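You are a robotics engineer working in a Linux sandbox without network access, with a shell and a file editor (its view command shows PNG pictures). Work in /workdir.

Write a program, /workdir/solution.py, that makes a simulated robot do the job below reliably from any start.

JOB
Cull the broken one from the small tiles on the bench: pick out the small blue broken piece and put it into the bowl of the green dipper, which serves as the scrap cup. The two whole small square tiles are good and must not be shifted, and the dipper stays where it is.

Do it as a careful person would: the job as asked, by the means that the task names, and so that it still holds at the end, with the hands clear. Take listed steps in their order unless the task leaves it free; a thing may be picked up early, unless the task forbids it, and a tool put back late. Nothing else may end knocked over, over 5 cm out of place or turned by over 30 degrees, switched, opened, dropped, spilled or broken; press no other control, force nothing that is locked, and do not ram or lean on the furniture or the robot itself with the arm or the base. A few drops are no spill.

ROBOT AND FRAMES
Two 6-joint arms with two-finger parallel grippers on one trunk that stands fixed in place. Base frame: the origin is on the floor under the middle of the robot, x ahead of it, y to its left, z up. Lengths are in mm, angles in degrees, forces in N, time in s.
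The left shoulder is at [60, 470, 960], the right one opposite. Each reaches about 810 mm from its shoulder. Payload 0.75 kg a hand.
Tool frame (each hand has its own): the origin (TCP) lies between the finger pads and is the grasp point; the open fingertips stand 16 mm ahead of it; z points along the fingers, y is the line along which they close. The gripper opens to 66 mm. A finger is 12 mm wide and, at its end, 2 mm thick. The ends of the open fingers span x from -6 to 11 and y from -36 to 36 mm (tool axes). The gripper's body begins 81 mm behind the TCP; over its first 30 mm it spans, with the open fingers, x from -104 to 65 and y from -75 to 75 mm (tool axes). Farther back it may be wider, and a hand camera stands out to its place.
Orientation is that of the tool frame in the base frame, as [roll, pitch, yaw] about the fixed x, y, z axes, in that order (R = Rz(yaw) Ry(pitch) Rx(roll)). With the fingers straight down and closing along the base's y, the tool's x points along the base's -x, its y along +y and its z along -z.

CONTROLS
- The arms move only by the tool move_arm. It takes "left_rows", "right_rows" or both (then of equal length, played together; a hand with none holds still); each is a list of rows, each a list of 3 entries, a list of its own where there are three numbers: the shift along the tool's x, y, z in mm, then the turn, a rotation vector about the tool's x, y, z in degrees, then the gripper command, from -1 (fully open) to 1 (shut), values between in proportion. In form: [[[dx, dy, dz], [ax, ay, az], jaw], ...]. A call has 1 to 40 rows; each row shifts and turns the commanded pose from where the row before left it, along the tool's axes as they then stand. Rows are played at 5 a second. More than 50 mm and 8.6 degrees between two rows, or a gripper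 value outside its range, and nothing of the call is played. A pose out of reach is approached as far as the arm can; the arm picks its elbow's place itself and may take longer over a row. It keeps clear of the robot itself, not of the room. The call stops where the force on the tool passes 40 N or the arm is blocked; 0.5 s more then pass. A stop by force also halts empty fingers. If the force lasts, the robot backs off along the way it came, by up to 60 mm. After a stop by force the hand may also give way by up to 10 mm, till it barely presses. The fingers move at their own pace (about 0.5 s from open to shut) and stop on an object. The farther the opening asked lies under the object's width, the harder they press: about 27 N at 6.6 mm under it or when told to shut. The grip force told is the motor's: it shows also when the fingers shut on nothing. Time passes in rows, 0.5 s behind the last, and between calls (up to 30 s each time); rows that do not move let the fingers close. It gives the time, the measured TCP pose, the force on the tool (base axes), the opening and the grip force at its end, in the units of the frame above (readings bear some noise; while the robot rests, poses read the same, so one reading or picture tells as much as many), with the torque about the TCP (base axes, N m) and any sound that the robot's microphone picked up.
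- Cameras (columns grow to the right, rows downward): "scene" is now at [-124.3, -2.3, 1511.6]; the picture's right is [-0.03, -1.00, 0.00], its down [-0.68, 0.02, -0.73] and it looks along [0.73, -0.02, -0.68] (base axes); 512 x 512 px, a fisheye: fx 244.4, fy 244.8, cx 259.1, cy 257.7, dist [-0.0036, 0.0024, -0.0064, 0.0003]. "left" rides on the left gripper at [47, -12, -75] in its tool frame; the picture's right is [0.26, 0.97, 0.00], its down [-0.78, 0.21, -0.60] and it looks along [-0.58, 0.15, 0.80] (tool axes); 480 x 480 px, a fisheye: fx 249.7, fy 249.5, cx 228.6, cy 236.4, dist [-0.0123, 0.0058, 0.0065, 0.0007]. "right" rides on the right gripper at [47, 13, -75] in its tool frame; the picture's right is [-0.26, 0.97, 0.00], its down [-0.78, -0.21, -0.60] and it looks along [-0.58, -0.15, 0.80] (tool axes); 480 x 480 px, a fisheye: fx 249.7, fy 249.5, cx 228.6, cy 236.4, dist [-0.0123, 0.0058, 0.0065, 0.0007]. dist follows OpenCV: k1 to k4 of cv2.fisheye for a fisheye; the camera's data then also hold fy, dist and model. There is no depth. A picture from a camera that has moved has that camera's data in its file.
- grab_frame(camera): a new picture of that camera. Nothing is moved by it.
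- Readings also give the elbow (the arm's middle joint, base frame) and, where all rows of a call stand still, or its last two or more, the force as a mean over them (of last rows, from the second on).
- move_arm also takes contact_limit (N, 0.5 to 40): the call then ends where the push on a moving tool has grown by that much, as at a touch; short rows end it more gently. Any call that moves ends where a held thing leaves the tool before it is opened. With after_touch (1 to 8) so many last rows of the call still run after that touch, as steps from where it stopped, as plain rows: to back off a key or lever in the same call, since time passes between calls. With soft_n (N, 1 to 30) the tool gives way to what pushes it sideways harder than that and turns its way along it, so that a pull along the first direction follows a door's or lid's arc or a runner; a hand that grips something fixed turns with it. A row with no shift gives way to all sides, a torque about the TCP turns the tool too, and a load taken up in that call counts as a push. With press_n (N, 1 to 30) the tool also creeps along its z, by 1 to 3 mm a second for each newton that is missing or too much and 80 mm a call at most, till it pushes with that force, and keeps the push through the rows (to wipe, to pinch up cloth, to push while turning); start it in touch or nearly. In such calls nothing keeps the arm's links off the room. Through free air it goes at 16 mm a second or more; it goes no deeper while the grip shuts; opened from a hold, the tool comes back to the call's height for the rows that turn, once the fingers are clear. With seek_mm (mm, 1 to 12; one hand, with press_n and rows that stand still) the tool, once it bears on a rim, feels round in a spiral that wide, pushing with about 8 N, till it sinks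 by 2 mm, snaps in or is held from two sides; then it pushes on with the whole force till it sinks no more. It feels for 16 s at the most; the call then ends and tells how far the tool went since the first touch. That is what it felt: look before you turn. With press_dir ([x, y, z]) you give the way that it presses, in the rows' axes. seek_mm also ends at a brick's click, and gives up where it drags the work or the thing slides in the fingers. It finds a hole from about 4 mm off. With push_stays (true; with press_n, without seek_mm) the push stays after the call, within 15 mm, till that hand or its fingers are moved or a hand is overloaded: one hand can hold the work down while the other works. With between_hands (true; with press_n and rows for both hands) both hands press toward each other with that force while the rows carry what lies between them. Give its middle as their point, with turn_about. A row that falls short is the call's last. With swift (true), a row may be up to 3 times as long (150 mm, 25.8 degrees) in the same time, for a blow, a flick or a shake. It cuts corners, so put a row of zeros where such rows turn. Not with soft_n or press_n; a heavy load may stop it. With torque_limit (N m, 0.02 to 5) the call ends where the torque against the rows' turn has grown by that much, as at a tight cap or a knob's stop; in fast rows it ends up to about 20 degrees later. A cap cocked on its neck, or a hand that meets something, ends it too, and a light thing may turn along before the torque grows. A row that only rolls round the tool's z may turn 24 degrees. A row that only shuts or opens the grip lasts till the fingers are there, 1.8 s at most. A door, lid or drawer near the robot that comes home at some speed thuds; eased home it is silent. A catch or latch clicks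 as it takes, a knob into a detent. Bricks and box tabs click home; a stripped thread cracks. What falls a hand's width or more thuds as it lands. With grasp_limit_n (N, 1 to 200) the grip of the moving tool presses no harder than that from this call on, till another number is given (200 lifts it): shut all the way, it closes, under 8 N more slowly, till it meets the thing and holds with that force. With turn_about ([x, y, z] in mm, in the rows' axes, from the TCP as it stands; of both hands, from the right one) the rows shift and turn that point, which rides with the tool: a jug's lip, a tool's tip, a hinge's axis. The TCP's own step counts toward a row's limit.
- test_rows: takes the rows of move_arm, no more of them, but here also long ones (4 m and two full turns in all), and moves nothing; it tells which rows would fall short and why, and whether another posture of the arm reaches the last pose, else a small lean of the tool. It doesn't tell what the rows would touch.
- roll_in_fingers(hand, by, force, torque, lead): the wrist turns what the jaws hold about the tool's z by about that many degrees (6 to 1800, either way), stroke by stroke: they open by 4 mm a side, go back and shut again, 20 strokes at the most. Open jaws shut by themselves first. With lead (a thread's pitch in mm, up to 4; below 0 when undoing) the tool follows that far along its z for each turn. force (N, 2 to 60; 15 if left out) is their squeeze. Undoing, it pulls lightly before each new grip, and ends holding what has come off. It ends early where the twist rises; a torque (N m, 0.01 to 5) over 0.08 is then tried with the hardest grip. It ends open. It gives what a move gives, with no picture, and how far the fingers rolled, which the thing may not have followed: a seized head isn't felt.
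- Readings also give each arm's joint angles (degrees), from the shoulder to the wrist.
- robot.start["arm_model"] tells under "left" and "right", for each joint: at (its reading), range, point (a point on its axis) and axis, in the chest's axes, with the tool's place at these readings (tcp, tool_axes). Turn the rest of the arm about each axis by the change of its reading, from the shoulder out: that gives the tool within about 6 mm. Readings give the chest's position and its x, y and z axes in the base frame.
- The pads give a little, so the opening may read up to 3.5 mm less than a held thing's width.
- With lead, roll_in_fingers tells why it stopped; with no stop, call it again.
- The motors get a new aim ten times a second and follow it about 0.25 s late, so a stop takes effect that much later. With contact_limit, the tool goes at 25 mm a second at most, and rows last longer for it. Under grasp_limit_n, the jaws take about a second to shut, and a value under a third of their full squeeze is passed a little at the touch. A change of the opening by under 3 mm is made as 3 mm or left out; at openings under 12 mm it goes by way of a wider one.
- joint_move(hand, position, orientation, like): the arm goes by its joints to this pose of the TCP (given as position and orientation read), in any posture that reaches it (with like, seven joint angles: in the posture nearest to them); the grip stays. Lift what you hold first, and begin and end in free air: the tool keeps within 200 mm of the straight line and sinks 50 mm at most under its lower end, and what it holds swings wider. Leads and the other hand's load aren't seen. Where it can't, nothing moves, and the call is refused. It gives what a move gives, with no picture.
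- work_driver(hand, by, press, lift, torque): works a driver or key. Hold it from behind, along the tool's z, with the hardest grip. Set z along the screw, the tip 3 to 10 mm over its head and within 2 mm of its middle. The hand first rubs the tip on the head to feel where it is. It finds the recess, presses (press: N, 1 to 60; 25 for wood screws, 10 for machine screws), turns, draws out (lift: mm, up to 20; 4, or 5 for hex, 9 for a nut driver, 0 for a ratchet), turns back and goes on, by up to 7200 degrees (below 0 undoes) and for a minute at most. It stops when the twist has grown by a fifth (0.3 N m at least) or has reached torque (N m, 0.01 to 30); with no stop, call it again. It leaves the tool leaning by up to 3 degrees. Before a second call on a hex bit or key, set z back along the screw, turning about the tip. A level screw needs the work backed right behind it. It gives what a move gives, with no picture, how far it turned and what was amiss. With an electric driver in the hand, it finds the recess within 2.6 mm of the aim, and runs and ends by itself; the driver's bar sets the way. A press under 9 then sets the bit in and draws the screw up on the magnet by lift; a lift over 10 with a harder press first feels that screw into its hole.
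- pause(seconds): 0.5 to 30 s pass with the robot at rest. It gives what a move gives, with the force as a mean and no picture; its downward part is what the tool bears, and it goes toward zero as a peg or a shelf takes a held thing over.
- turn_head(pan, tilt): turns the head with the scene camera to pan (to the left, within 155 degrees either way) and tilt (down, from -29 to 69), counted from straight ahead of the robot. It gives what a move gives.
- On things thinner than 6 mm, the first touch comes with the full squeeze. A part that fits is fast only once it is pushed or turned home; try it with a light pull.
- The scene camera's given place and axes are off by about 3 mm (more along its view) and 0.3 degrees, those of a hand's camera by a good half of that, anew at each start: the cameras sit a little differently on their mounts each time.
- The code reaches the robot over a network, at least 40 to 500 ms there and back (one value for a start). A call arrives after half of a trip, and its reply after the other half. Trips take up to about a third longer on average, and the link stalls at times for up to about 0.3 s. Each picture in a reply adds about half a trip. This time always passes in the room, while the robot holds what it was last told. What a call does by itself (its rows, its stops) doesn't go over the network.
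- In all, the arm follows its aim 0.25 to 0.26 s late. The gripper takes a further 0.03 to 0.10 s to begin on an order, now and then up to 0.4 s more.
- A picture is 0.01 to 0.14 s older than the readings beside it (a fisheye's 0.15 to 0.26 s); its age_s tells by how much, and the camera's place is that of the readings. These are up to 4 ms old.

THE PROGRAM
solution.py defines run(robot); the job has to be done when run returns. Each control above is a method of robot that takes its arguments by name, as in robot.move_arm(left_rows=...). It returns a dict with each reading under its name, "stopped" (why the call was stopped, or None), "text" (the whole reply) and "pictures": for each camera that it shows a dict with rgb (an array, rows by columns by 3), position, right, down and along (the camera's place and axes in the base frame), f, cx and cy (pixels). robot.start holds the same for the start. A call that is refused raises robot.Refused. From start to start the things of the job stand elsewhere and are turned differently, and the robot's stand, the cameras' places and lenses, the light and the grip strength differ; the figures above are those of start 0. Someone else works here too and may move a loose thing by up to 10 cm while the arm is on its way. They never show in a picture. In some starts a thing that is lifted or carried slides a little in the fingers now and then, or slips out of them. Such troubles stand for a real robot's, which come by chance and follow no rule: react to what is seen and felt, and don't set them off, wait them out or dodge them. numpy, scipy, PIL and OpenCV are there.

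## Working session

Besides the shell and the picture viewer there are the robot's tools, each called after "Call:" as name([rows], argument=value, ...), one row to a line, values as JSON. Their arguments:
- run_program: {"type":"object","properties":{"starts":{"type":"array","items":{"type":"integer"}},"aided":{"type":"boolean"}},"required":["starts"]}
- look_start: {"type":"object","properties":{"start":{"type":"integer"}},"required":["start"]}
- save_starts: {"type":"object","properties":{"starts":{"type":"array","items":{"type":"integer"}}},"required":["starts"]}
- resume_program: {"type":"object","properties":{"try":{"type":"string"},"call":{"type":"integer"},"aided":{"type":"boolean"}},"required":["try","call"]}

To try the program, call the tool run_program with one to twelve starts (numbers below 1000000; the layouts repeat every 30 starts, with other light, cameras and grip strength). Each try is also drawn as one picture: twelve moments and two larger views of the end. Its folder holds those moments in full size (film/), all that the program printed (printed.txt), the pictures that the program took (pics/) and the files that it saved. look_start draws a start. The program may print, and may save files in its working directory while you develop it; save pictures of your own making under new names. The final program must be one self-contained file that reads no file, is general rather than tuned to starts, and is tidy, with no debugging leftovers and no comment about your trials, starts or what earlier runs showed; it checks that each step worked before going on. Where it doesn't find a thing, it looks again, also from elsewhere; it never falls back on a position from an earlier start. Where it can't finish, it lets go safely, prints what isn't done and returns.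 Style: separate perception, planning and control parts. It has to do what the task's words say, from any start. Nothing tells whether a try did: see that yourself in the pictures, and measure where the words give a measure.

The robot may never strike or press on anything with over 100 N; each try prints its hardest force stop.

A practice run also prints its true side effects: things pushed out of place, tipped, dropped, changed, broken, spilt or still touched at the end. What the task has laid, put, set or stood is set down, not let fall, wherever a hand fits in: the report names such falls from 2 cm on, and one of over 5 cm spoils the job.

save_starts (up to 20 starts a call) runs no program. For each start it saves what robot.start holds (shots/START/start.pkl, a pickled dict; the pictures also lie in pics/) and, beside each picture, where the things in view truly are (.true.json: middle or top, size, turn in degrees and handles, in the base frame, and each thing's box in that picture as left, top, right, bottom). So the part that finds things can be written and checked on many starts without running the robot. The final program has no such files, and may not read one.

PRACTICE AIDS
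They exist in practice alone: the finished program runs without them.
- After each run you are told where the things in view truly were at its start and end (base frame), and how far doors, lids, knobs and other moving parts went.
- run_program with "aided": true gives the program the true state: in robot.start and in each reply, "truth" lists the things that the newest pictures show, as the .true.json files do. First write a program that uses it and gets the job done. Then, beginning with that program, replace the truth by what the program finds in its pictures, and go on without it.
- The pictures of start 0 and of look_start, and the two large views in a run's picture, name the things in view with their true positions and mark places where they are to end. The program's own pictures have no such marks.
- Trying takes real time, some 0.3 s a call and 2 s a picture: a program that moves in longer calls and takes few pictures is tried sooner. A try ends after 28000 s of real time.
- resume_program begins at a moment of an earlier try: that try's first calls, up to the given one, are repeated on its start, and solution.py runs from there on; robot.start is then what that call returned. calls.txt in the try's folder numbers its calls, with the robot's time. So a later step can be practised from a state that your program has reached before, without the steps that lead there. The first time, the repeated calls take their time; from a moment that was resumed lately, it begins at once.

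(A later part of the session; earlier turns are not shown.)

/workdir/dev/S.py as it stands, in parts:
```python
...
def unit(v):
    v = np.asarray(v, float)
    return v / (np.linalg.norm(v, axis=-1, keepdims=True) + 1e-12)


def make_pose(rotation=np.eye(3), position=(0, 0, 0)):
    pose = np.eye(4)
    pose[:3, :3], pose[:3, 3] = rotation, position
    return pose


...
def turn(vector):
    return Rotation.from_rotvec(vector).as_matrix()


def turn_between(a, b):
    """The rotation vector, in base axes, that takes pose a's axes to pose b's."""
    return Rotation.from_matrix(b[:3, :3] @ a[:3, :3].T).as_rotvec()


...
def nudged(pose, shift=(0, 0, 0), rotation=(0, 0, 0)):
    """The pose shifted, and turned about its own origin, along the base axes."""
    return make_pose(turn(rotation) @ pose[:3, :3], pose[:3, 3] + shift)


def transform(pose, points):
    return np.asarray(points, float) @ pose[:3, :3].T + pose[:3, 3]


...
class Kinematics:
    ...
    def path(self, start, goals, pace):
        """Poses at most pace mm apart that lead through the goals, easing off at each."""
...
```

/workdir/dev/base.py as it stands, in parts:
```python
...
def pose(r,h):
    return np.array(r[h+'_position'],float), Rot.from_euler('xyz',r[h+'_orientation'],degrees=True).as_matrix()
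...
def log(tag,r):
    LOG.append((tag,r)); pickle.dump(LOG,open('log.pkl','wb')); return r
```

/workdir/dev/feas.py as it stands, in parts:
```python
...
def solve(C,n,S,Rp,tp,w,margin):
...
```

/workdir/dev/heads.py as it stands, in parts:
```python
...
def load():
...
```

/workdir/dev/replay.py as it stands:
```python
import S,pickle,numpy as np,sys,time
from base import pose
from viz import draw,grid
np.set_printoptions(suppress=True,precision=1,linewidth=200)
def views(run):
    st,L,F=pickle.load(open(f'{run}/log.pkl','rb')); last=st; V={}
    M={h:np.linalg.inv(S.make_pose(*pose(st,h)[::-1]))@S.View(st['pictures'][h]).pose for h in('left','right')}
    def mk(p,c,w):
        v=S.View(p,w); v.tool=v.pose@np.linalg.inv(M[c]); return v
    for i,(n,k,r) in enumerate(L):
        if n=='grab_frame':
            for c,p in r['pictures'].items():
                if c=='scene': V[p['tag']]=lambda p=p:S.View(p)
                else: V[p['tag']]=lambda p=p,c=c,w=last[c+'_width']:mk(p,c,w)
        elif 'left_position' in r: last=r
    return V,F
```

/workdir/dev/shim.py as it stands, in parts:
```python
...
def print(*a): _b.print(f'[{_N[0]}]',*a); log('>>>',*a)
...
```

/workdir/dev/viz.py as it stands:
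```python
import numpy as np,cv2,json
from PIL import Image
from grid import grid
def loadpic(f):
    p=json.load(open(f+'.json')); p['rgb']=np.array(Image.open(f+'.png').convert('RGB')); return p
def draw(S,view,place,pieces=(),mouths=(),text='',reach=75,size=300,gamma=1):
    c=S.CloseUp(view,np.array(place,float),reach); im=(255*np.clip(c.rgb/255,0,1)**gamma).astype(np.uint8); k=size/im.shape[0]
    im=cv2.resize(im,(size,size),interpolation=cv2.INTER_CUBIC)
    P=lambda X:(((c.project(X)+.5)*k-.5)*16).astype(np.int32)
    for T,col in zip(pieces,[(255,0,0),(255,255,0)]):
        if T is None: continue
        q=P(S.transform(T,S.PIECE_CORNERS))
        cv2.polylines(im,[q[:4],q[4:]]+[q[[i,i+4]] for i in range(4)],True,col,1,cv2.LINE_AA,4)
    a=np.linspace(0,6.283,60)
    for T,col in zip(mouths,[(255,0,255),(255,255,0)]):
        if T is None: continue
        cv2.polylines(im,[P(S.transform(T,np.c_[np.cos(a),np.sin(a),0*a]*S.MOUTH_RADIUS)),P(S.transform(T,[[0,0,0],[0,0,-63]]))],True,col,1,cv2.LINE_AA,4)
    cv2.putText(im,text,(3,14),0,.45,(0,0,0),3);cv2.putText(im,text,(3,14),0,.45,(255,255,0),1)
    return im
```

View /workdir/runs/013_start78/fits.png

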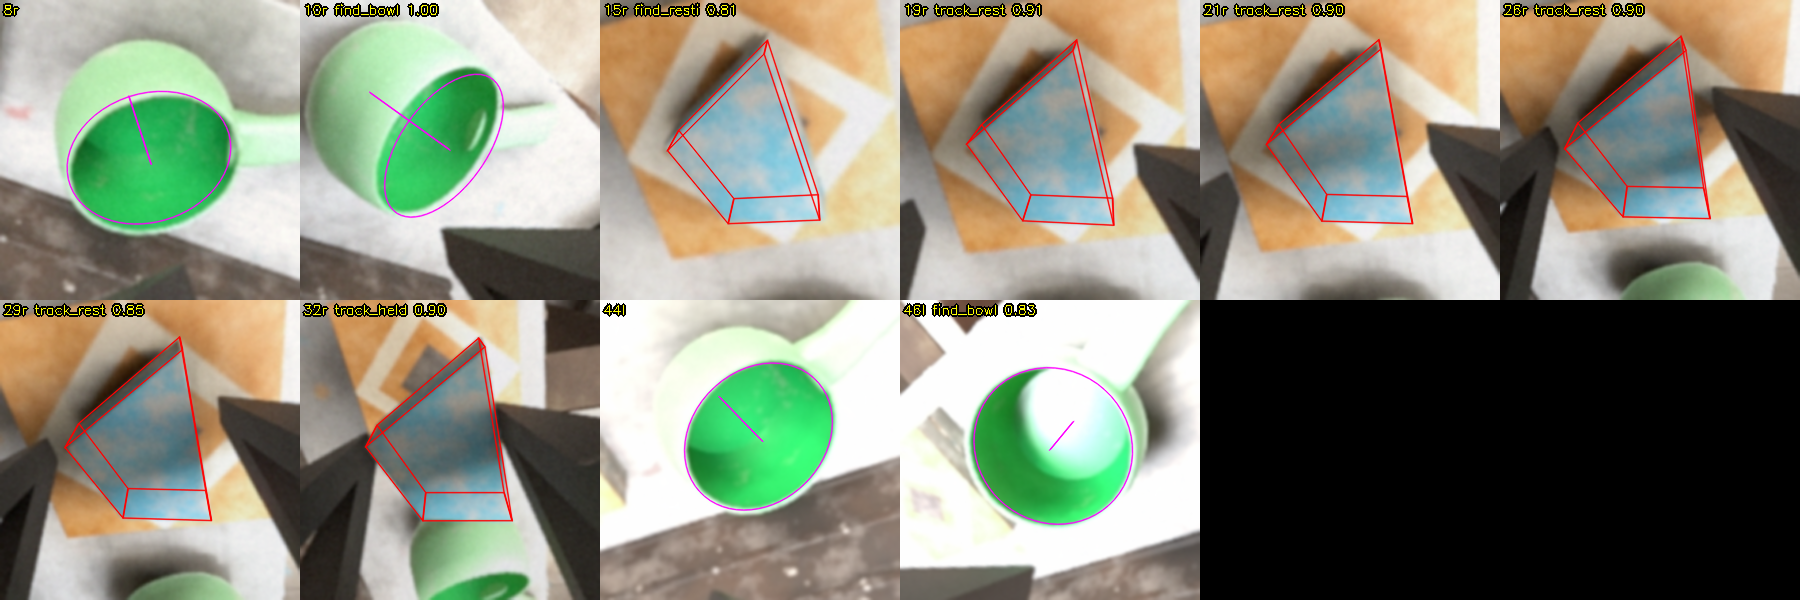

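```bash
cd /workdir/dev; cat base.py; cat > fric.py <<'E'
from replay import *
from scipy.spatial.transform import Rotation as R
np.set_printoptions(precision=2)
class Chain:
    def __init__(s,st,h):
        m=st['arm_model'][h]; s.m=m; s.C=S.make_pose(np.array(st['chest axes']).T,st['chest position'])
        s.at=np.array(m['at'],float); s.P=np.array(m['point'],float); s.A=S.unit(m['axis']); s.T=S.make_pose(np.array(m['tool_axes'],float).T,m['tcp'])
    def fk(s,q):
        T=s.C.copy(); J=[]
        for a,p,d in zip(s.A,s.P,np.radians(q-s.at)):
            J.append((T[:3,:3]@a,S.transform(T,p))); r=S.turn(a*d); T=T@S.make_pose(r,p-r@p)
        T=T@s.T
        return T,np.array([np.r_[np.cross(a,T[:3,3]-p),a] for a,p in J]).T*np.pi/180
    def delta(s,q,A,B):
        "joint change that takes pose A (at q) to pose B"
        T0,_=s.fk(q); G=S.nudged(T0,(B-A)[:3,3],S.turn_between(A,B)); x=q.copy(); I=[0,1,3,4,5,6]
        for _ in range(5):
            T,J=s.fk(x); x[I]+=np.linalg.solve(J[:,I],np.r_[(G-T)[:3,3],S.turn_between(T,G)])
        return (x-q)[I]
def series(run,h):
    st,L,F=pickle.load(open(f'../runs/{run}/log.pkl','rb')); ch=Chain(st,h); aim=S.make_pose(*pose(st,h)[::-1]); q0=np.array(st[h+'_joint angles']); out=[]
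    for i,(n,k,r) in enumerate(L):
        if n=='move_arm' and h+'_rows' in k:
            for d,a,j in k[h+'_rows']: aim=aim@S.make_pose(S.turn(np.radians(a)),d)
            P=S.make_pose(*pose(r,h)[::-1]); q=np.array(r[h+'_joint angles'])
            out.append((i+1,(q-q0)[[0,1,3,4,5,6]],ch.delta(q,P,aim),(aim-P)[:3,3],np.array(r[h+'_force']),q)); q0=q
    return out,ch,st
if __name__=='__main__':
    out,ch,st=series(sys.argv[1],sys.argv[2]); print(st['arm_model'][sys.argv[2]]); print(ch.fk(ch.at)[0][:3,3],st[sys.argv[2]+'_position'])
    for i,dq,e,d,F,q in out[:40]: print(i,'dq',str(dq.round(1)).ljust(40),'aim-q',str(e).ljust(40),d.round(1),F)
E
python3 fric.py 013_start78 right
```

```text
import numpy as np, pickle
from scipy.spatial.transform import Rotation as Rot
def pose(r,h):
    return np.array(r[h+'_position'],float), Rot.from_euler('xyz',r[h+'_orientation'],degrees=True).as_matrix()
def rows_to(p0,R0,p1,R1,jaw,step=40,ang=8):
    rv=Rot.from_matrix(R0.T@R1).as_rotvec()
    n=max(1,int(np.ceil(max(np.linalg.norm(p1-p0)/step,np.degrees(np.linalg.norm(rv))/ang))))
    rows=[];R=R0
    for i in range(n):
        rows.append([(R.T@(p1-p0)/n).tolist(),np.degrees(rv/n).tolist(),jaw]); R=R@Rot.from_rotvec(rv/n).as_matrix()
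    return rows
def frame(z,y):
    z=np.array(z,float);z/=np.linalg.norm(z);y=np.array(y,float);y=y-z*(y@z);y/=np.linalg.norm(y)
    return np.column_stack([np.cross(y,z),y,z])
LOG=[]
def log(tag,r):
    LOG.append((tag,r)); pickle.dump(LOG,open('log.pkl','wb')); return r
{'at': [49.55, 4.66, 0.0, 69.14, 0.1, 106.82, 49.48], 'range': [[-175.0, 175.0], [-104.0, 70.0], [0.0, 0.0], [2.0, 178.0], [-175.0, 175.0], [-105.0, 126.0], [-175.0, 175.0]], 'point': [[60.0, -470.0, -48.1], [60.0, -470.0, 0.0], [60.0, -470.0, 0.0], [114.3, -406.3, 294.2], [238.9, -260.1, 350.0], [301.2, -187.1, 377.9], [300.3, -187.8, 273.1]], 'axis': [[0.0, 0.0, 1.0], [-0.761, 0.6487, 0.0], [0.0, 0.0, 0.0], [-0.761, 0.6487, 0.0], [0.623, 0.7308, 0.279], [-0.7613, 0.6484, 0.0017], [-0.0083, -0.0071, -0.9999]], 'slides': [False, False, False, False, False, False, False], 'tcp': [299.6, -188.5, 178.1], 'tool_axes': [[-1.0, -0.001, 0.0075], [-0.0011, 1.0, -0.0071], [-0.0075, -0.0071, -0.9999]]}
[ 299.66 -188.76 1137.9 ] [299.6, -188.2, 1138.0]
1 dq [ -7.6 -13.8  16.6   0.2  -2.3  -7.6]    aim-q [ 0.24 -0.83  0.06 -0.24 -0.24  0.29]    [-1.7 -0.9  4. ] [8.2 9.  7.9]
7 dq [ 15.8  46.2 -41.   -5.5 -35.4 -31.9]    aim-q [ 0.24  0.27 -0.32  0.25 -0.39 -0.11]    [-1.7  3.8 -0.1] [-11.8 -20.4  -6.7]
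9 dq [-16.4  -0.4   2.6   9.1  -0.9 -17.7]    aim-q [-0.01 -1.69  0.08  0.05 -0.3  -0.16]    [-1.  -0.9 18.2] [-5.  -2.9 -7.2]
11 dq [  0.9 -45.9  38.1  -3.8  35.7  49.4]    aim-q [-0.09 -0.83  0.32  0.01  0.37  0.51]    [-3.1 -3.4  2.7] [9.3 8.5 7.2]
14 dq [ -4.3  35.9 -16.8   0.2 -34.6 -94.9]    aim-q [ 0.11  0.17  0.79 -0.34 -0.61  0.32]    [-0.7 -0.7 -5.9] [2.1 1.2 6.4]
16 dq [-0.1  0.1  0.2  0.  -0.1  0. ]          aim-q [ 0.1   0.14  0.51 -0.29 -0.43  0.22]    [-0.4 -0.3 -4. ] [2.4 2.6 5.9]
17 dq [ 2.1  9.1 -8.9 -6.   5.8 -0.3]          aim-q [ 0.12  0.41 -0.45 -0.31  0.21  0.06]    [ 0.6  0.7 -1.4] [-16.3 -14.7  -3.9]
18 dq [ 0.   0.2 -1.   0.   0.8  0. ]          aim-q [ 0.18  0.54 -0.56 -0.36  0.15 -0.03]    [ 0.9  1.4 -2. ] [-16.3 -15.3  -4.1]
20 dq [-0.5  5.7 -7.7  0.8  7.2 -2.5]          aim-q [-0.14  0.52 -0.51 -0.17  0.2   0.05]    [ 1.9 -0.9 -2.3] [-20.4 -15.   -4.9]
22 dq [-0.5  0.7  2.2  0.  -3.3 -0.1]          aim-q [-0.16  0.11  0.75 -0.24 -0.37  0.1 ]    [ 0. -3. -5.] [1.9 2.4 5.8]
23 dq [ 0.   0.   1.8  0.  -0.9  0. ]          aim-q [-0.04 -0.57  0.62 -0.14 -0.18  0.35]    [-0.5 -1.6  2.2] [11.9 10.3  4.9]
24 dq [ 0.   0.  -0.1  0.1  0.6  0.2]          aim-q [ 0.05 -1.28  0.7  -0.15 -0.72  0.23]    [0.6 0.6 8.9] [6.  6.2 0.7]
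25 dq [ 0.   0.   0.2  0.  -0.8  0.1]          aim-q [ 0.19 -2.02  0.71 -0.2  -0.53  0.12]    [-0.2  1.4 16. ] [21.2 15.6  1.8]
27 dq [ 0.1 -0.1 -0.3  0.   0.8  0. ]          aim-q [ 0.2  -1.95 -0.28 -0.19  0.03  0.07]    [ 1.2  2.7 20.6] [-0.6 -1.3 -6.6]
28 dq [ 0.1 -0.2 -0.5  0.   0.3  0.1]          aim-q [ 0.15 -2.1   0.01 -0.03 -0.18  0.03]    [ 0.8  2.4 20.4] [13.4  9.4 -3.1]
30 dq [ 0.1 -0.1  0.   0.   0.   0.1]          aim-q [ 0.07 -2.05  0.14 -0.05 -0.23 -0.04]    [ 1.   1.5 19.2] [3.  2.  0.1]
31 dq [  0.7  -1.6 -10.8   0.   12.7  -0.2]    aim-q [ 0.04 -2.02 -0.68 -0.06  0.18 -0.33]    [ 0.   0.2 23.1] [ 1.2 -0.5 -8.5]
33 dq [-10.1 -14.5  35.3   8.4 -17.2 157.2]    aim-q [-0.12  0.61  0.23 -0.12 -0.31  0.01]    [ 0.3 -1.4 -6.2] [1.4 2.  5.5]
34 dq [ 0.   0.   0.1  0.  -0.1  0. ]          aim-q [-0.12  0.6   0.16 -0.12 -0.24  0.01]    [ 0.4 -1.4 -5.8] [1.6 1.5 4.6]
35 dq [-0.1  3.5  3.4  0.1 -6.3 -0.6]          aim-q [-0.18  0.43  0.45 -0.15 -0.38  0.22]    [-0.5 -2.6 -5.8] [1.3 1.5 4.6]
36 dq [-0.1  0.   0.7  0.1 -0.5  0. ]          aim-q [-0.13  0.14  0.24 -0.34 -0.07  0.42]    [-0.1 -2.5 -2.4] [6.  3.6 3.6]
37 dq [0. 0. 0. 0. 0. 0.]                      aim-q [-0.1   0.1   0.27 -0.37 -0.15  0.36]    [ 0.  -2.3 -2.2] [-1.5 -0.8  1.9]
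38 dq [-0.7 -2.5 -8.2  0.  12.9  0.4]          aim-q [-0.01 -1.8  -0.17 -0.61  0.01  0.25]    [ 2.  -1.3 15.6] [ 0.3  0.7 -7.8]
39 dq [ 12.7 -36.4  10.8  -3.4  22.7 -58.9]    aim-q [ 0.54 -0.59 -0.05 -0.35  0.41 -0.05]    [-3.4 -0.9  3.3] [9.9 8.9 7.3]
40 dq [ 0.1  0.   0.  -0.1  0.3 -0.2]          aim-q [ 0.43 -0.59 -0.07 -0.19  0.15  0.08]    [-2.7 -0.3  3.4] [5.1 3.8 1. ]
```

```bash
cd /workdir/dev; cat > t40.py <<'E'
from fric import *
import glob,os
import matplotlib; matplotlib.use('Agg')
E
python3 -c "import matplotlib" 2>&1; cat > t40.py <<'E'
from fric import *
import glob,os
D=[]
for ri,run in enumerate(sorted(os.path.basename(r) for r in glob.glob('../runs/013*')+glob.glob('../runs/010*'))):
    if run[-2:] in('61','87','63','60'): continue
    for h in('left','right'):
        out,ch,st=series(run,h); rows=[]
        for i,dq,e,d,F,q in out:
            T,J=ch.fk(q); reach=np.linalg.norm((T[:3,3]-100*T[:3,2]-ch.P[1])[:2])
            if np.abs(dq).max()<12 and reach>480 and np.abs(e).max()<4: rows.append(np.r_[ri,h=='left',reach,dq,e])
        rows=np.array(rows); D.append(rows); s=''
        for j in range(6):
            up=rows[rows[:,3+j]>.25,9+j]; dn=rows[rows[:,3+j]<-.25,9+j]
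            f=lambda a:'%5.2f~%.2f'%(np.median(a),np.std(a)) if len(a) else '    -     '
            s+=f' |{f(dn)} {f(up)}'
        print(run[-2:],h[0],'%.0f'%rows[:,2].mean(),s)
pickle.dump(np.vstack(D),open('fric.pkl','wb'))
E
python3 t40.py
```

```text
Traceback (most recent call last):
  File "<string>", line 1, in <module>
    import matplotlib
ModuleNotFoundError: No module named 'matplotlib'
62 l 588  |-0.05~0.00  0.32~0.05 |-2.66~0.00  0.32~0.26 |-0.19~0.57  0.42~0.46 |-0.42~0.15 -0.52~0.00 |-0.42~0.28 -0.20~0.38 |-0.10~0.11 -0.03~0.21
62 r 571  |-0.03~0.00  0.25~0.06 |-2.12~0.65  0.48~0.10 |-0.54~0.64  0.10~0.32 |-0.48~0.02 -0.12~0.00 |-0.31~0.28 -0.04~0.36 | 0.05~0.01  0.04~0.23
64 l 538  | 0.05~0.00  0.34~0.08 |    -       0.55~0.18 |-1.00~0.16  0.06~0.28 |-0.60~0.12 -0.61~0.16 |-0.21~0.20  0.33~0.27 | 0.46~0.17  0.42~0.28
64 r 495  |-0.11~0.00  0.14~0.07 |-1.88~0.09  0.20~0.26 |-0.19~0.19  0.62~0.26 |-0.23~0.10 -0.02~0.23 |-0.56~0.20 -0.29~0.26 |-0.27~0.12  0.18~0.17
65 l 562  |-0.08~0.06  0.30~0.09 |-1.93~0.36  0.35~0.30 |-0.03~0.55  0.58~0.27 |-0.35~0.21 -0.49~0.30 |-0.43~0.20 -0.24~0.30 | 0.06~0.40  0.24~0.13
65 r 529  | 0.01~0.02  0.21~0.08 |-2.46~0.19  0.14~0.27 | 0.22~0.12  0.37~0.34 |-0.28~0.00 -0.07~0.22 |-0.34~0.27 -0.28~0.20 | 0.04~0.16  0.05~0.15
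66 l 547  |-0.07~0.05  0.22~0.08 |-1.76~0.23  0.57~0.25 |-0.39~0.36  0.18~0.43 |-0.05~0.25 -0.14~0.19 |-0.44~0.33 -0.09~0.20 |-0.03~0.25 -0.18~0.36
66 r 500  |-0.02~0.00  0.22~0.05 |-1.62~0.27  0.46~0.05 |-0.31~0.38  0.25~0.09 |-0.28~0.14  0.37~0.00 |-0.22~0.18  0.02~0.16 | 0.02~0.23  0.20~0.18
67 l 558  |-0.18~0.08  0.39~0.07 |-1.79~0.35  0.72~0.21 |-0.42~0.69  0.22~0.25 |-0.44~0.26 -0.18~0.20 |-0.29~0.36  0.14~0.27 | 0.11~0.21  0.16~0.26
67 r 515  |    -       0.26~0.00 |    -       0.05~0.23 |    -       0.31~0.18 |-0.02~0.00 -0.33~0.00 |-0.52~0.00     -      | 0.27~0.00     -     
68 l 560  |-0.04~0.00  0.24~0.05 |-2.41~0.00  0.13~0.23 |-0.27~0.49  1.13~0.36 |-0.55~0.27 -0.20~0.18 |-0.76~0.22 -0.09~0.16 | 0.14~0.24  0.15~0.31
68 r 509  | 0.04~0.00     -      |-1.76~0.00  0.16~0.20 |    -       0.36~0.17 |-0.20~0.00  0.69~0.16 |-0.75~0.00 -0.03~0.00 |-0.33~0.26     -     
69 l 560  | 0.02~0.01  0.21~0.10 |-2.07~0.00  0.24~0.16 |-0.02~0.25  0.72~0.35 |-0.23~0.14 -0.21~0.00 |-0.71~0.31 -0.10~0.31 | 0.02~0.13  0.05~0.15
69 r 544  | 0.04~0.12  0.10~0.06 |-2.25~0.07  0.05~0.25 | 0.23~0.46  0.55~0.29 |-0.34~0.00  0.06~0.17 |-0.49~0.32 -0.28~0.33 |-0.07~0.26  0.06~0.00
70 l 556  |-0.07~0.09  0.27~0.05 |-2.17~0.00  0.43~0.28 |-0.16~0.21  0.14~0.29 |-0.38~0.24 -0.28~0.10 |-0.55~0.35 -0.23~0.24 | 0.05~0.11  0.07~0.36
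70 r 532  | 0.04~0.00  0.20~0.03 |-1.78~0.21  0.23~0.25 |-0.67~0.34  0.50~0.31 |-0.20~0.10  0.11~0.26 |-0.52~0.24 -0.11~0.30 | 0.08~0.21  0.49~0.00
71 l 552  |-0.05~0.12  0.12~0.10 |-1.49~0.40  0.38~0.30 |-0.22~0.62  0.41~0.24 |-0.30~0.11 -0.47~0.19 |-0.32~0.23 -0.33~0.28 | 0.15~0.16  0.26~0.09
71 r 528  |-0.04~0.00     -      |-1.97~0.00 -0.00~0.30 |    -       0.42~0.16 | 0.01~0.00  0.44~0.00 |-0.40~0.12 -0.01~0.00 |-0.34~0.00     -     
72 l 566  |    -       0.26~0.05 |-2.22~0.00  0.63~0.11 |-0.55~0.36  0.21~0.35 |-0.45~0.18 -0.28~0.06 |-0.33~0.27 -0.25~0.19 | 0.02~0.04  0.02~0.24
72 r 533  |-0.06~0.00  0.19~0.01 |-2.20~0.21  0.20~0.27 |-0.11~0.20  0.54~0.25 |-0.17~0.12  0.10~0.33 |-0.45~0.26 -0.22~0.21 |-0.11~0.14  0.08~0.29
73 l 588  |-0.15~0.00  0.32~0.10 |-2.20~0.31  0.31~0.39 |-0.23~0.65  0.58~0.64 |-0.16~0.23  0.03~0.15 |-0.47~0.35 -0.29~0.41 | 0.08~0.23  0.08~0.22
73 r 543  |-0.16~0.03  0.18~0.23 |-1.83~0.90  0.22~0.26 |-0.02~0.48  0.49~0.48 |-0.21~0.26  0.01~0.21 |-0.41~0.34 -0.14~0.36 | 0.07~0.20  0.36~0.41
74 l 565  |-0.06~0.00  0.30~0.05 |-1.75~0.13  0.84~0.22 |-1.12~0.49 -0.18~0.46 |-0.52~0.37 -0.66~0.50 | 0.17~0.32  0.19~0.47 | 0.07~0.53  0.25~0.37
74 r 519  | 0.22~0.00  0.28~0.13 |-2.36~0.17  0.29~0.27 |-0.32~0.09  0.52~0.30 |-0.18~0.19 -0.04~0.24 |-0.47~0.07 -0.20~0.16 | 0.09~0.25  0.16~0.30
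75 l 568  |-0.02~0.00  0.25~0.10 |-1.62~0.24  0.72~0.19 |-1.03~0.34 -0.09~0.49 |-0.53~0.23 -0.34~0.15 |-0.07~0.35  0.18~0.34 | 0.04~0.21  0.53~0.31
75 r 524  | 0.06~0.00  0.19~0.00 |-1.62~0.47  0.04~0.27 | 0.05~0.65  0.47~0.23 |-0.54~0.00  0.14~0.28 |-0.25~0.19 -0.08~0.34 |-0.01~0.17  0.31~0.18
76 l 575  |-0.06~0.02  0.33~0.07 |-2.00~0.25  0.37~0.17 |-0.13~0.46  0.27~0.32 |-0.68~0.15 -0.38~0.15 |-0.35~0.28 -0.39~0.12 | 0.28~0.26  0.48~0.23
76 r 535  |-0.00~0.06  0.25~0.04 |-1.97~0.63  0.15~0.27 |-0.40~0.20  0.54~0.25 |-0.52~0.01 -0.35~0.19 |-0.33~0.21  0.10~0.21 | 0.05~0.12  0.21~0.15
77 l 572  | 0.11~0.01  0.33~0.06 |-2.68~0.00  0.36~0.24 | 0.18~0.49  0.53~0.41 |-0.38~0.22 -0.34~0.34 |-0.35~0.25 -0.11~0.43 | 0.01~0.35  0.18~0.18
77 r 535  |-0.20~0.03  0.06~0.05 |-2.25~0.01  0.40~0.33 |-0.11~0.25  0.58~0.23 |-0.30~0.12  0.15~0.31 |-0.45~0.26 -0.11~0.24 |-0.19~0.23  0.15~0.01Traceback (most recent call last):
  File "/workdir/dev/t40.py", line 13, in <module>
    up=rows[rows[:,3+j]>.25,9+j]; dn=rows[rows[:,3+j]<-.25,9+j]
            ~~~~^^^^^^^
IndexError: too many indices for array: array is 1-dimensional, but 2 were indexed
```

```bash
cd /workdir/dev; python3 fric.py 013_start73 left | tail -n +3 | cut -c1-130; python3 fric.py 013_start74 left | tail -n +3| cut -c1-130;  python3 fric.py 013_start73 right | tail -n +3| cut -c1-130 | sed -n 5,24p
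```

```text
2 dq [-18.  -23.   21.5   0.2   1.5 -17.9]    aim-q [ 0.22 -0.85  0.62 -0.19 -0.27  0.17]    [-2.6  1.7  1.3] [10.1 -9.8  8.8]
77 dq [ -4.3  32.7 -17.   43.9 -58.  -14.9]    aim-q [ 0.12  0.62 -0.85 -0.28 -0.01  0.19]    [ 1.9 -2.4 -0.6] [-15.4  13.6  -5.1]
79 dq [ 0.   0.1 -0.1  0.   0.   0. ]          aim-q [ 0.11  0.54 -0.69 -0.34 -0.02  0.18]    [ 1.7 -1.9 -1.1] [-6.3  4.7 -1.2]
80 dq [ 0.2  4.5  2.1  5.5 -5.  -7.6]          aim-q [ 0.14  0.71  0.18 -0.12 -0.41  0.  ]    [ 0.6 -1.2 -8.8] [ 3.8 -1.3  7.3]
81 dq [ 0.   0.1  1.1  0.2 -0.6 -0.3]          aim-q [ 0.15  0.84 -0.15 -0.18 -0.13  0.05]    [ 0.5 -1.8 -8.2] [ 3.  -1.7  6. ]
83 dq [ 1.9  4.9 -4.8 -1.8 -1.   2.9]          aim-q [ 0.15  0.71 -0.78 -0.13 -0.09 -0.03]    [ 1.4 -2.8 -2.2] [-15.6  14.3  -1.5]
84 dq [ 0.   0.  -0.3  0.3 -0.1 -0.3]          aim-q [ 0.05  0.39 -0.53  0.18 -0.01 -0.51]    [ 0.9 -1.8 -0.1] [-14.7  12.7  -2.1]
85 dq [ 0.   0.  -0.3  0.   0.5 -0.2]          aim-q [ 0.    0.13 -0.13  0.25 -0.35 -0.68]    [ 1.3 -0.7  0.4] [-11.4   7.7  -1.3]
87 dq [ 1.2  5.3 -6.5 -1.6 -0.1  2.3]          aim-q [ 0.32  0.33 -0.33 -0.16 -0.57 -0.06]    [-0.1 -3.1 -0.8] [-17.3  16.4  -1.8]
88 dq [ 0.3  0.  -0.1  0.  -0.5  0. ]          aim-q [ 0.3   0.43 -0.3  -0.39 -0.29  0.36]    [-0.6 -2.6 -3. ] [-0.5  2.1  2.9]
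89 dq [ 0.   0.1  0.  -0.4 -0.1  0.5]          aim-q [ 0.21  0.43 -0.13 -0.12  0.08  0.22]    [-1.5 -1.9 -4.4] [-10.5   9.9  -1.3]
90 dq [0.  0.1 0.  0.2 0.7 0. ]                aim-q [ 0.11  0.31  0.06 -0.01 -0.23 -0.13]    [-0.2 -0.9 -3.7] [-1.3  1.7  3.4]
92 dq [ 0.   0.2  0.   0.2  0.1 -0.2]          aim-q [ 0.18  0.15  0.09 -0.27 -0.32  0.14]    [-0.5 -1.  -2.4] [-4.2  3.9  1.4]
96 dq [  6.8   3.7 -17.7 -57.4  35.2 -23. ]    aim-q [ 0.23 -2.3   0.29 -0.47 -0.23  0.39]    [-1.7  0.4 23.3] [ 18.7 -19.5   3.3]
98 dq [ 0.2 -0.1  0.4 -1.9 -1.4  1.5]          aim-q [ 0.47 -1.45  0.47 -0.68 -0.46  0.55]    [-2.4 -1.7 13.7] [ 7.5 -7.2  0.7]
99 dq [ 0.4  0.   1.1 -0.9 -2.5  1.1]          aim-q [ 0.33 -1.95  0.93 -0.5  -0.55  0.19]    [-2.6 -0.2 16.1] [ 16.1 -15.7   2.7]
100 dq [ 0.   0.   0.4  0.   0.  -0.3]          aim-q [ 0.19 -2.32  0.82 -0.34 -0.52  0.18]    [-2.   0.6 20.6] [ 12.9 -16.    0.9
101 dq [ 0.  -0.3 -0.2  0.2  0.1 -0.2]          aim-q [ 0.03 -2.51  1.04 -0.34 -0.66  0.35]    [-1.1  2.1 21.5] [ 20.7 -24.7   4.6
103 dq [-0.4 -0.1  1.3  0.  -3.1  0.2]          aim-q [-0.15 -0.45  0.69 -0.37 -0.48  0.34]    [1.5 2.3 1.3] [  8.4 -11.5   6.4]
104 dq [-0.2  1.5  0.3 -0.1 -0.1  0.3]          aim-q [-0.08  0.04  0.12 -0.35 -0.3  -0.06]    [ 1.7  0.8 -0.5] [-16.6  16.5  -5.8
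105 dq [ 0.   0.3 -0.2  0.   0.  -0.5]          aim-q [ 0.02  0.31 -0.43 -0.36 -0.01  0.11]    [ 1.6 -0.4 -0.3] [-20.2  23.1  -7. 
107 dq [-0.2  3.1 -1.1  0.  -1.5 -0.1]          aim-q [-0.09 -0.08  0.35 -0.51 -0.83  0.56]    [2.7 0.4 0.1] [-18.3  21.5  -3.3]
109 dq [-0.2  2.3 -1.   0.  -1.3  0. ]          aim-q [-0.16 -0.46  1.17 -0.43 -1.29  0.56]    [ 2.3  1.5 -0.6] [-20.8  21.5  -2. 
110 dq [-0.1  0.1  0.7 -0.1 -0.9  0.2]          aim-q [-0.16 -1.03  1.49 -0.39 -0.9   0.45]    [1.  2.9 3.1] [ 10.5 -13.4   5.8]
111 dq [-0.1 -0.1  0.6 -0.1 -0.2  0. ]          aim-q [-0.07 -1.6   1.49 -0.25 -0.48  0.38]    [-0.7  2.7  8.9] [ 20.  -23.9   6. 
113 dq [ 0.  -0.1  0.   0.2  0.5  0. ]          aim-q [-0.02 -1.47  1.35 -0.55 -0.88  0.46]    [0.6 1.6 9.1] [-12.3  12.9  -5.9]
114 dq [ 0.8 -6.7  0.4  0.1  7.5 -0.6]          aim-q [ 0.46 -1.89 -0.59 -0.33  0.27  0.13]    [-2.8 -2.6 24.1] [-0.6  1.7 -8.7]
115 dq [ 0.1  0.  -0.1 -0.2  0.   0.1]          aim-q [ 0.29 -1.88 -0.39 -0.2   0.13  0.06]    [-1.9 -1.5 22.7] [ 6.5 -7.9 -4.2]
117 dq [ -6.4 -51.9  41.6  13.6  31.   38.7]    aim-q [ 0.24 -0.59  0.1  -0.07  0.42  0.52]    [-3.3  1.6  2.6] [  8.9 -10.    6.8
2 dq [-18.3 -24.5  23.8   0.2   0.2 -18.1]    aim-q [ 0.43 -0.66  0.07 -0.28  0.29  0.26]    [-3.3  1.2  3.1] [  9.9 -11.1   8.1]
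7 dq [ 13.2  26.4  -4.8  -7.1 -51.6 -58.1]    aim-q [ 0.14  0.57  0.24 -0.28 -0.47  0.27]    [ 0.  -1.3 -6.1] [-0.7  3.   3.5]
9 dq [-16.2  12.5 -27.1   9.9  14.5 -19.4]    aim-q [-0.06  0.24 -0.29 -0.3  -0.06 -0.16]    [ 2.   0.4 -0.5] [-20.8  16.3  -9.3]
11 dq [  3.2 -38.7  31.7  -2.5  36.9  77.1]    aim-q [ 0.31 -0.88  0.32 -0.58  0.53  0.77]    [-3.7  3.8  3. ] [ 9.2 -9.6  8.2]
36 dq [  -1.2   33.4  -24.    24.   -51.7 -172.9] aim-q [ 0.1   0.5  -0.31 -0.07 -0.37  0.04]    [ 1.6 -2.2 -2.3] [-16.8  15.1  -8
38 dq [ 0.   0.2 -0.5 -0.1  0.3  0. ]          aim-q [ 0.06  0.21  0.25  0.06 -0.72 -0.1 ]    [ 1.3 -1.3 -2.6] [-17.2  14.9  -9.3]
39 dq [  3.1  -2.6  24.1   5.8 -26.3  -2.2]    aim-q [ 0.26 -1.39  0.09 -0.41 -0.54  0.39]    [-1.4 -0.5 14.9] [ 16.1 -12.6   0.6]
40 dq [ 0.1 -1.4  0.1 -0.5  0.2  0.5]          aim-q [ 0.27 -1.72  0.05 -0.34 -0.51  0.25]    [-2.1 -0.2 18.5] [ 5.4 -4.9 -6.7]
41 dq [ 0.1 -0.6  0.   0.  -0.2  0. ]          aim-q [ 0.19 -1.54  0.09 -0.32 -0.43  0.28]    [-1.7  0.5 16.2] [12.  -9.2 -2.9]
42 dq [ 0.   0.   0.   0.4 -0.1 -0.4]          aim-q [ 0.1  -1.36  0.17 -0.66 -0.28  0.53]    [-1.1  1.5 13. ] [ 10.9 -10.   -0.8]
44 dq [ 0.1  3.8 -4.3  0.7 -0.6 -0.8]          aim-q [-0.06  0.89 -1.32 -1.05  0.22  1.03]    [ 4.5 -2.1 -0.7] [-13.1  12.   -0.1]
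45 dq [-0.2  2.3 -1.6 -0.2  0.3  0.3]          aim-q [ 0.    0.83 -1.12 -1.09  0.2   1.07]    [ 3.5 -1.9 -1.7] [-15.4  11.4  -2.2]
47 dq [ 0.4  5.5 -6.  -1.6  0.1  2. ]          aim-q [ 0.35  0.65 -0.69 -1.   -0.06  0.89]    [-0.1 -3.5 -2.6] [-15.3  15.6  -1.1]
48 dq [ 0.4  0.   0.   0.  -0.3  0.2]          aim-q [ 0.26  0.31  0.16 -0.43 -0.29  0.12]    [-1.4 -1.3 -4.3] [ 3.9 -1.2  3.7]
49 dq [ 0.   0.   0.6 -0.3  0.   0.1]          aim-q [ 0.14 -0.05  0.42  0.13 -0.45 -0.54]    [-1.1 -0.3 -1.6] [ 7.9 -5.6  4.1]
50 dq [ 0.   0.   0.   0.8  0.2 -1.2]          aim-q [ 0.01 -0.41  0.64  0.01 -0.75 -0.21]    [0.2 1.3 1.4] [ 6.1 -6.2  1.5]
52 dq [-0.4  0.   0.4  0.1  0.3 -0.3]          aim-q [-0.06 -1.02  0.42  0.27 -0.55 -0.37]    [0.4 1.3 9.7] [ 14.5 -12.2  -0.2]
53 dq [-0.1  0.   0.1  0.6  0.  -0.7]          aim-q [-0.1  -1.68  0.37 -0.04 -0.41  0.07]    [ 0.4  2.1 17.1] [ 11.2 -10.5  -3.3]
54 dq [-0.1 -0.4  0.   0.   0.1  0.2]          aim-q [-0.01 -1.87  0.24 -0.43 -0.41  0.36]    [ 0.1  1.7 19.9] [ 11.7 -11.8  -4.6]
55 dq [ 0.  -0.3  0.1  0.5 -0.1 -0.6]          aim-q [ 0.04 -1.85  0.   -1.2  -0.14  1.16]    [ 0.1  1.8 20.4] [ 17.3 -15.4  -1.5]
57 dq [ 0.  -0.1  0.1 -0.3  0.   0.5]          aim-q [ 0.11 -1.82  0.03 -0.86 -0.24  0.54]    [-0.6  0.9 20.3] [ 13.5 -13.   -1.1]
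61 dq [  2.3  10.2 -32.9 -35.5  58.7 -26.6]    aim-q [ 0.26 -1.32 -0.18 -0.47  0.15  0.31]    [-1.4 -0.1 14.5] [ 20.7 -21.5   7.4]
63 dq [ 0.  -0.1  1.7  0.1 -2.7  0.2]          aim-q [ 0.22 -1.48 -0.18 -0.43  0.17  0.28]    [-1.2  0.1 16.2] [ 17.4 -17.7   3.7]
64 dq [ 0.  -0.8  2.  -0.3 -2.3  0.5]          aim-q [ 0.34 -1.77 -0.43 -0.6   0.31  0.24]    [-1.6 -0.4 20.8] [ 25.  -25.6   5.2]
65 dq [ 0.1 -0.2  0.  -0.3  0.2 -0.1]          aim-q [ 0.41 -1.93 -0.49 -0.45  0.11  0.22]    [-2.  -1.7 22.9] [ 13.9 -14.    0.5]
66 dq [ 0.1 -0.1  0.   0.1  0.   0. ]          aim-q [ 0.42 -1.95 -0.58 -0.48 -0.04  0.29]    [-1.6 -2.2 23.7] [ 6.7 -5.9 -4.8]
68 dq [ 0.  -0.1  1.5  0.1 -3.5  0.1]          aim-q [ 0.1  -0.8   0.67 -0.39 -0.33  0.24]    [-0.6  1.1  4.6] [ 12.9 -13.6   5.7]
69 dq [-0.1  0.   1.5 -0.1 -0.5  0.3]          aim-q [-0.08  0.68 -0.35 -0.37  0.24  0.  ]    [ 1.8  1.2 -5.1] [-8.7  7.9 -1.7]
70 dq [-0.2  1.4 -0.3  0.1  0.5 -0.2]          aim-q [-0.03  0.87 -1.13 -0.47  0.33  0.02]    [ 3.2 -0.5 -2.2] [-20.7  20.5  -7.5]
72 dq [-0.1  1.3 -2.4  0.1  0.8 -0.3]          aim-q [-0.05  0.85 -1.31 -0.49  0.75 -0.03]    [ 2.7  0.4 -1.4] [-21.   22.1  -8.2]
74 dq [-0.2  0.7  2.3  0.  -3.5  0. ]          aim-q [-0.01  1.06 -0.81 -0.56  0.6   0.22]    [ 1.8  1.1 -6.5] [ 3.3 -4.5  5.6]
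75 dq [ 0.   1.1 -0.2 -0.2  0.5  0.3]          aim-q [ 0.05  0.39 -0.49 -0.46  0.06  0.17]    [ 1.7 -0.2 -1. ] [-21.6  21.3  -5.4]
76 dq [ 0.   0.   0.   0.1 -0.4  0. ]          aim-q [ 0.1  -0.35 -0.05 -0.41 -0.07  0.12]    [ 0.7 -0.2  4.1] [ 3.6 -3.8  1. ]
78 dq [ 0.   0.6  0.1  0.  -1.4  0. ]          aim-q [-0.11  0.45  0.16 -0.37 -0.46  0.01]    [ 2.1  1.1 -5.2] [-6.7  4.7  1.7]
79 dq [-0.1  0.3  0.1 -0.1 -0.6  0. ]          aim-q [-0.2   0.98  0.28 -0.35 -0.23  0.05]    [  1.6   3.  -11.8] [-19.6  19.5   0
80 dq [-0.1  0.9  0.3  0.   0.   0. ]          aim-q [-0.2   0.57  0.26 -0.37 -0.17  0.08]    [ 1.7  3.  -7.4] [-8.9  7.3  2.8]
82 dq [-0.1  0.   0.3  0.  -0.3  0. ]          aim-q [-0.17  0.66 -0.27 -0.36  0.27  0.07]    [ 1.8  2.5 -5.5] [ 5.3 -6.9  5.9]
83 dq [ 0.1 -2.  -6.3  0.2 11.1 -0.7]          aim-q [ 0.27 -1.54 -1.17 -0.36  0.5   0.08]    [-0.1 -2.1 22.6] [-1.5  2.3 -9.1]
84 dq [ 0.  -0.1 -0.3  0.   0.4  0. ]          aim-q [ 0.19 -1.56 -0.73 -0.31  0.17  0.03]    [ 0.2 -1.5 20.4] [-1.4  1.6 -8.9]
86 dq [ -4.1 -53.5  43.9   5.8  20.9 201.8]    aim-q [ 0.42 -0.3  -0.1  -0.51  0.45  0.7 ]    [-2.   1.2  2.1] [ 11.  -10.8   9.1]
14 dq [ -8.7  29.5  -6.6   0.  -38.4 -98.8]    aim-q [-0.18  0.33  0.51 -0.08 -0.45 -0.4 ]    [ 0.6 -1.8 -5.6] [2.  1.1 5.3]
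16 dq [ 0.   0.   0.2  0.1  0.  -0.5]          aim-q [-0.21  0.24  0.36 -0.15 -0.35  0.  ]    [ 1.1 -2.1 -4. ] [-0.7 -0.6  4.8]
17 dq [  0.9  14.8 -19.   -4.4  17.6  -3.1]    aim-q [ 0.17  0.32 -0.07 -0.35 -0.04  0.  ]    [ 0.1  0.5 -2.5] [-17.7 -12.3  -4.6]
18 dq [ 0.3  0.1 -0.5  0.   0.4  0. ]          aim-q [ 0.2   0.17  0.16 -0.41 -0.18 -0.01]    [-0.2  0.4 -2.3] [-7.9 -6.6 -2.1]
20 dq [ 0.   0.1  3.7 -0.1 -3.9  0. ]          aim-q [-0.11  0.29  0.28 -0.41 -0.2   0.02]    [ 0.8 -2.3 -4. ] [4.9 4.8 4.8]
21 dq [ 0.   0.2 -0.1 -0.1  0.4  0.1]          aim-q [-0.19  0.36  0.05 -0.3  -0.37  0.03]    [ 2.2 -1.8 -3.4] [-18.1 -12.1  -3.8]
22 dq [-0.2  0.1 -0.1  0.1 -0.3 -0.2]          aim-q [-0.06  0.25  0.03 -0.33 -0.37  0.36]    [ 1.8 -0.8 -2.3] [-11.6  -6.9  -0.3]
23 dq [ 0.   0.  -0.2 -0.1  0.1  0.4]          aim-q [ 0.05  0.16  0.18 -0.25 -0.42  0.27]    [ 0.7  0.  -2.3] [-18.  -12.   -3.6]
25 dq [ 0.   1.   1.5  0.  -2.8  0.1]          aim-q [-0.1  -0.07  1.57 -0.25 -1.13  0.31]    [-1.6 -3.2 -7.4] [1.9 0.8 5.8]
26 dq [ 0.   0.   1.7 -0.1 -1.4  0.1]          aim-q [-0.06 -0.05  0.84 -0.29 -0.43  0.45]    [-1.1 -2.6 -3.8] [4.6 4.3 5.3]
27 dq [ 0.   0.  -0.2  0.   0.4  0.3]          aim-q [ 0.04 -0.09  0.31 -0.33 -0.13  0.36]    [-0.3 -1.1 -0.7] [-12.1  -6.9  -1.9]
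28 dq [ 0.   0.  -0.6  0.   0.6  0.1]          aim-q [ 0.11 -0.1   0.37 -0.32 -0.35  0.17]    [-0.2 -0.3 -0.9] [-15.4 -10.2  -2.3]
30 dq [ 1.9 -2.2  4.8 -5.2 -6.4  3.6]          aim-q [ 0.49 -0.13  0.95 -0.21 -1.04  0.92]    [-2.8  3.  -3.4] [11.2  5.9 10.8]
31 dq [ 0.2  0.   0.1 -0.3 -0.6  0.7]          aim-q [ 0.83  0.11  1.07  0.11 -0.94  1.18]    [-6.2  5.6 -6.6] [10.5  2.9 12.3]
32 dq [ 0.  -0.2  0.4 -0.1 -0.4  0.2]          aim-q [ 1.11  0.54  0.84  0.51 -0.49  1.2 ]    [-9.1  8.1 -9.7] [ 9.6 -0.1 12. ]
33 dq [ 0.1 -0.1  0.   0.1  0.   0.1]          aim-q [ 1.36  1.01  0.54  0.92 -0.    1.19]    [-11.8  10.4 -12.7] [ 1.7 -7.3 10. ]
35 dq [0.7 0.2 0.  0.7 0.2 0.4]                aim-q [ 0.62  0.93  0.5   0.19 -0.09  0.6 ]    [ -6.1   3.2 -11.4] [-3.7 -6.3  7.3]
36 dq [ 1.3 -2.3 -4.8  0.9 10.6 -0.2]          aim-q [ 0.05 -1.65 -0.96 -0.34  0.42 -0.13]    [ 2.5  1.  20.1] [ 0.9 -1.3 -8.5]
38 dq [  1.5  17.1 -27.3   5.5  -3.6  61.4]    aim-q [ 0.11 -0.34  1.28 -0.2  -0.87  0.17]    [-1.1 -0.2 -3.4] [-1.9 -1.4  3.7]
39 dq [ 0.1  0.1  8.   0.  -8.1  0.7]          aim-q [ 0.16  0.07  0.7  -0.56 -0.41  0.24]    [-1.1 -0.9 -4.6] [-0.5 -0.6  4.2]
```

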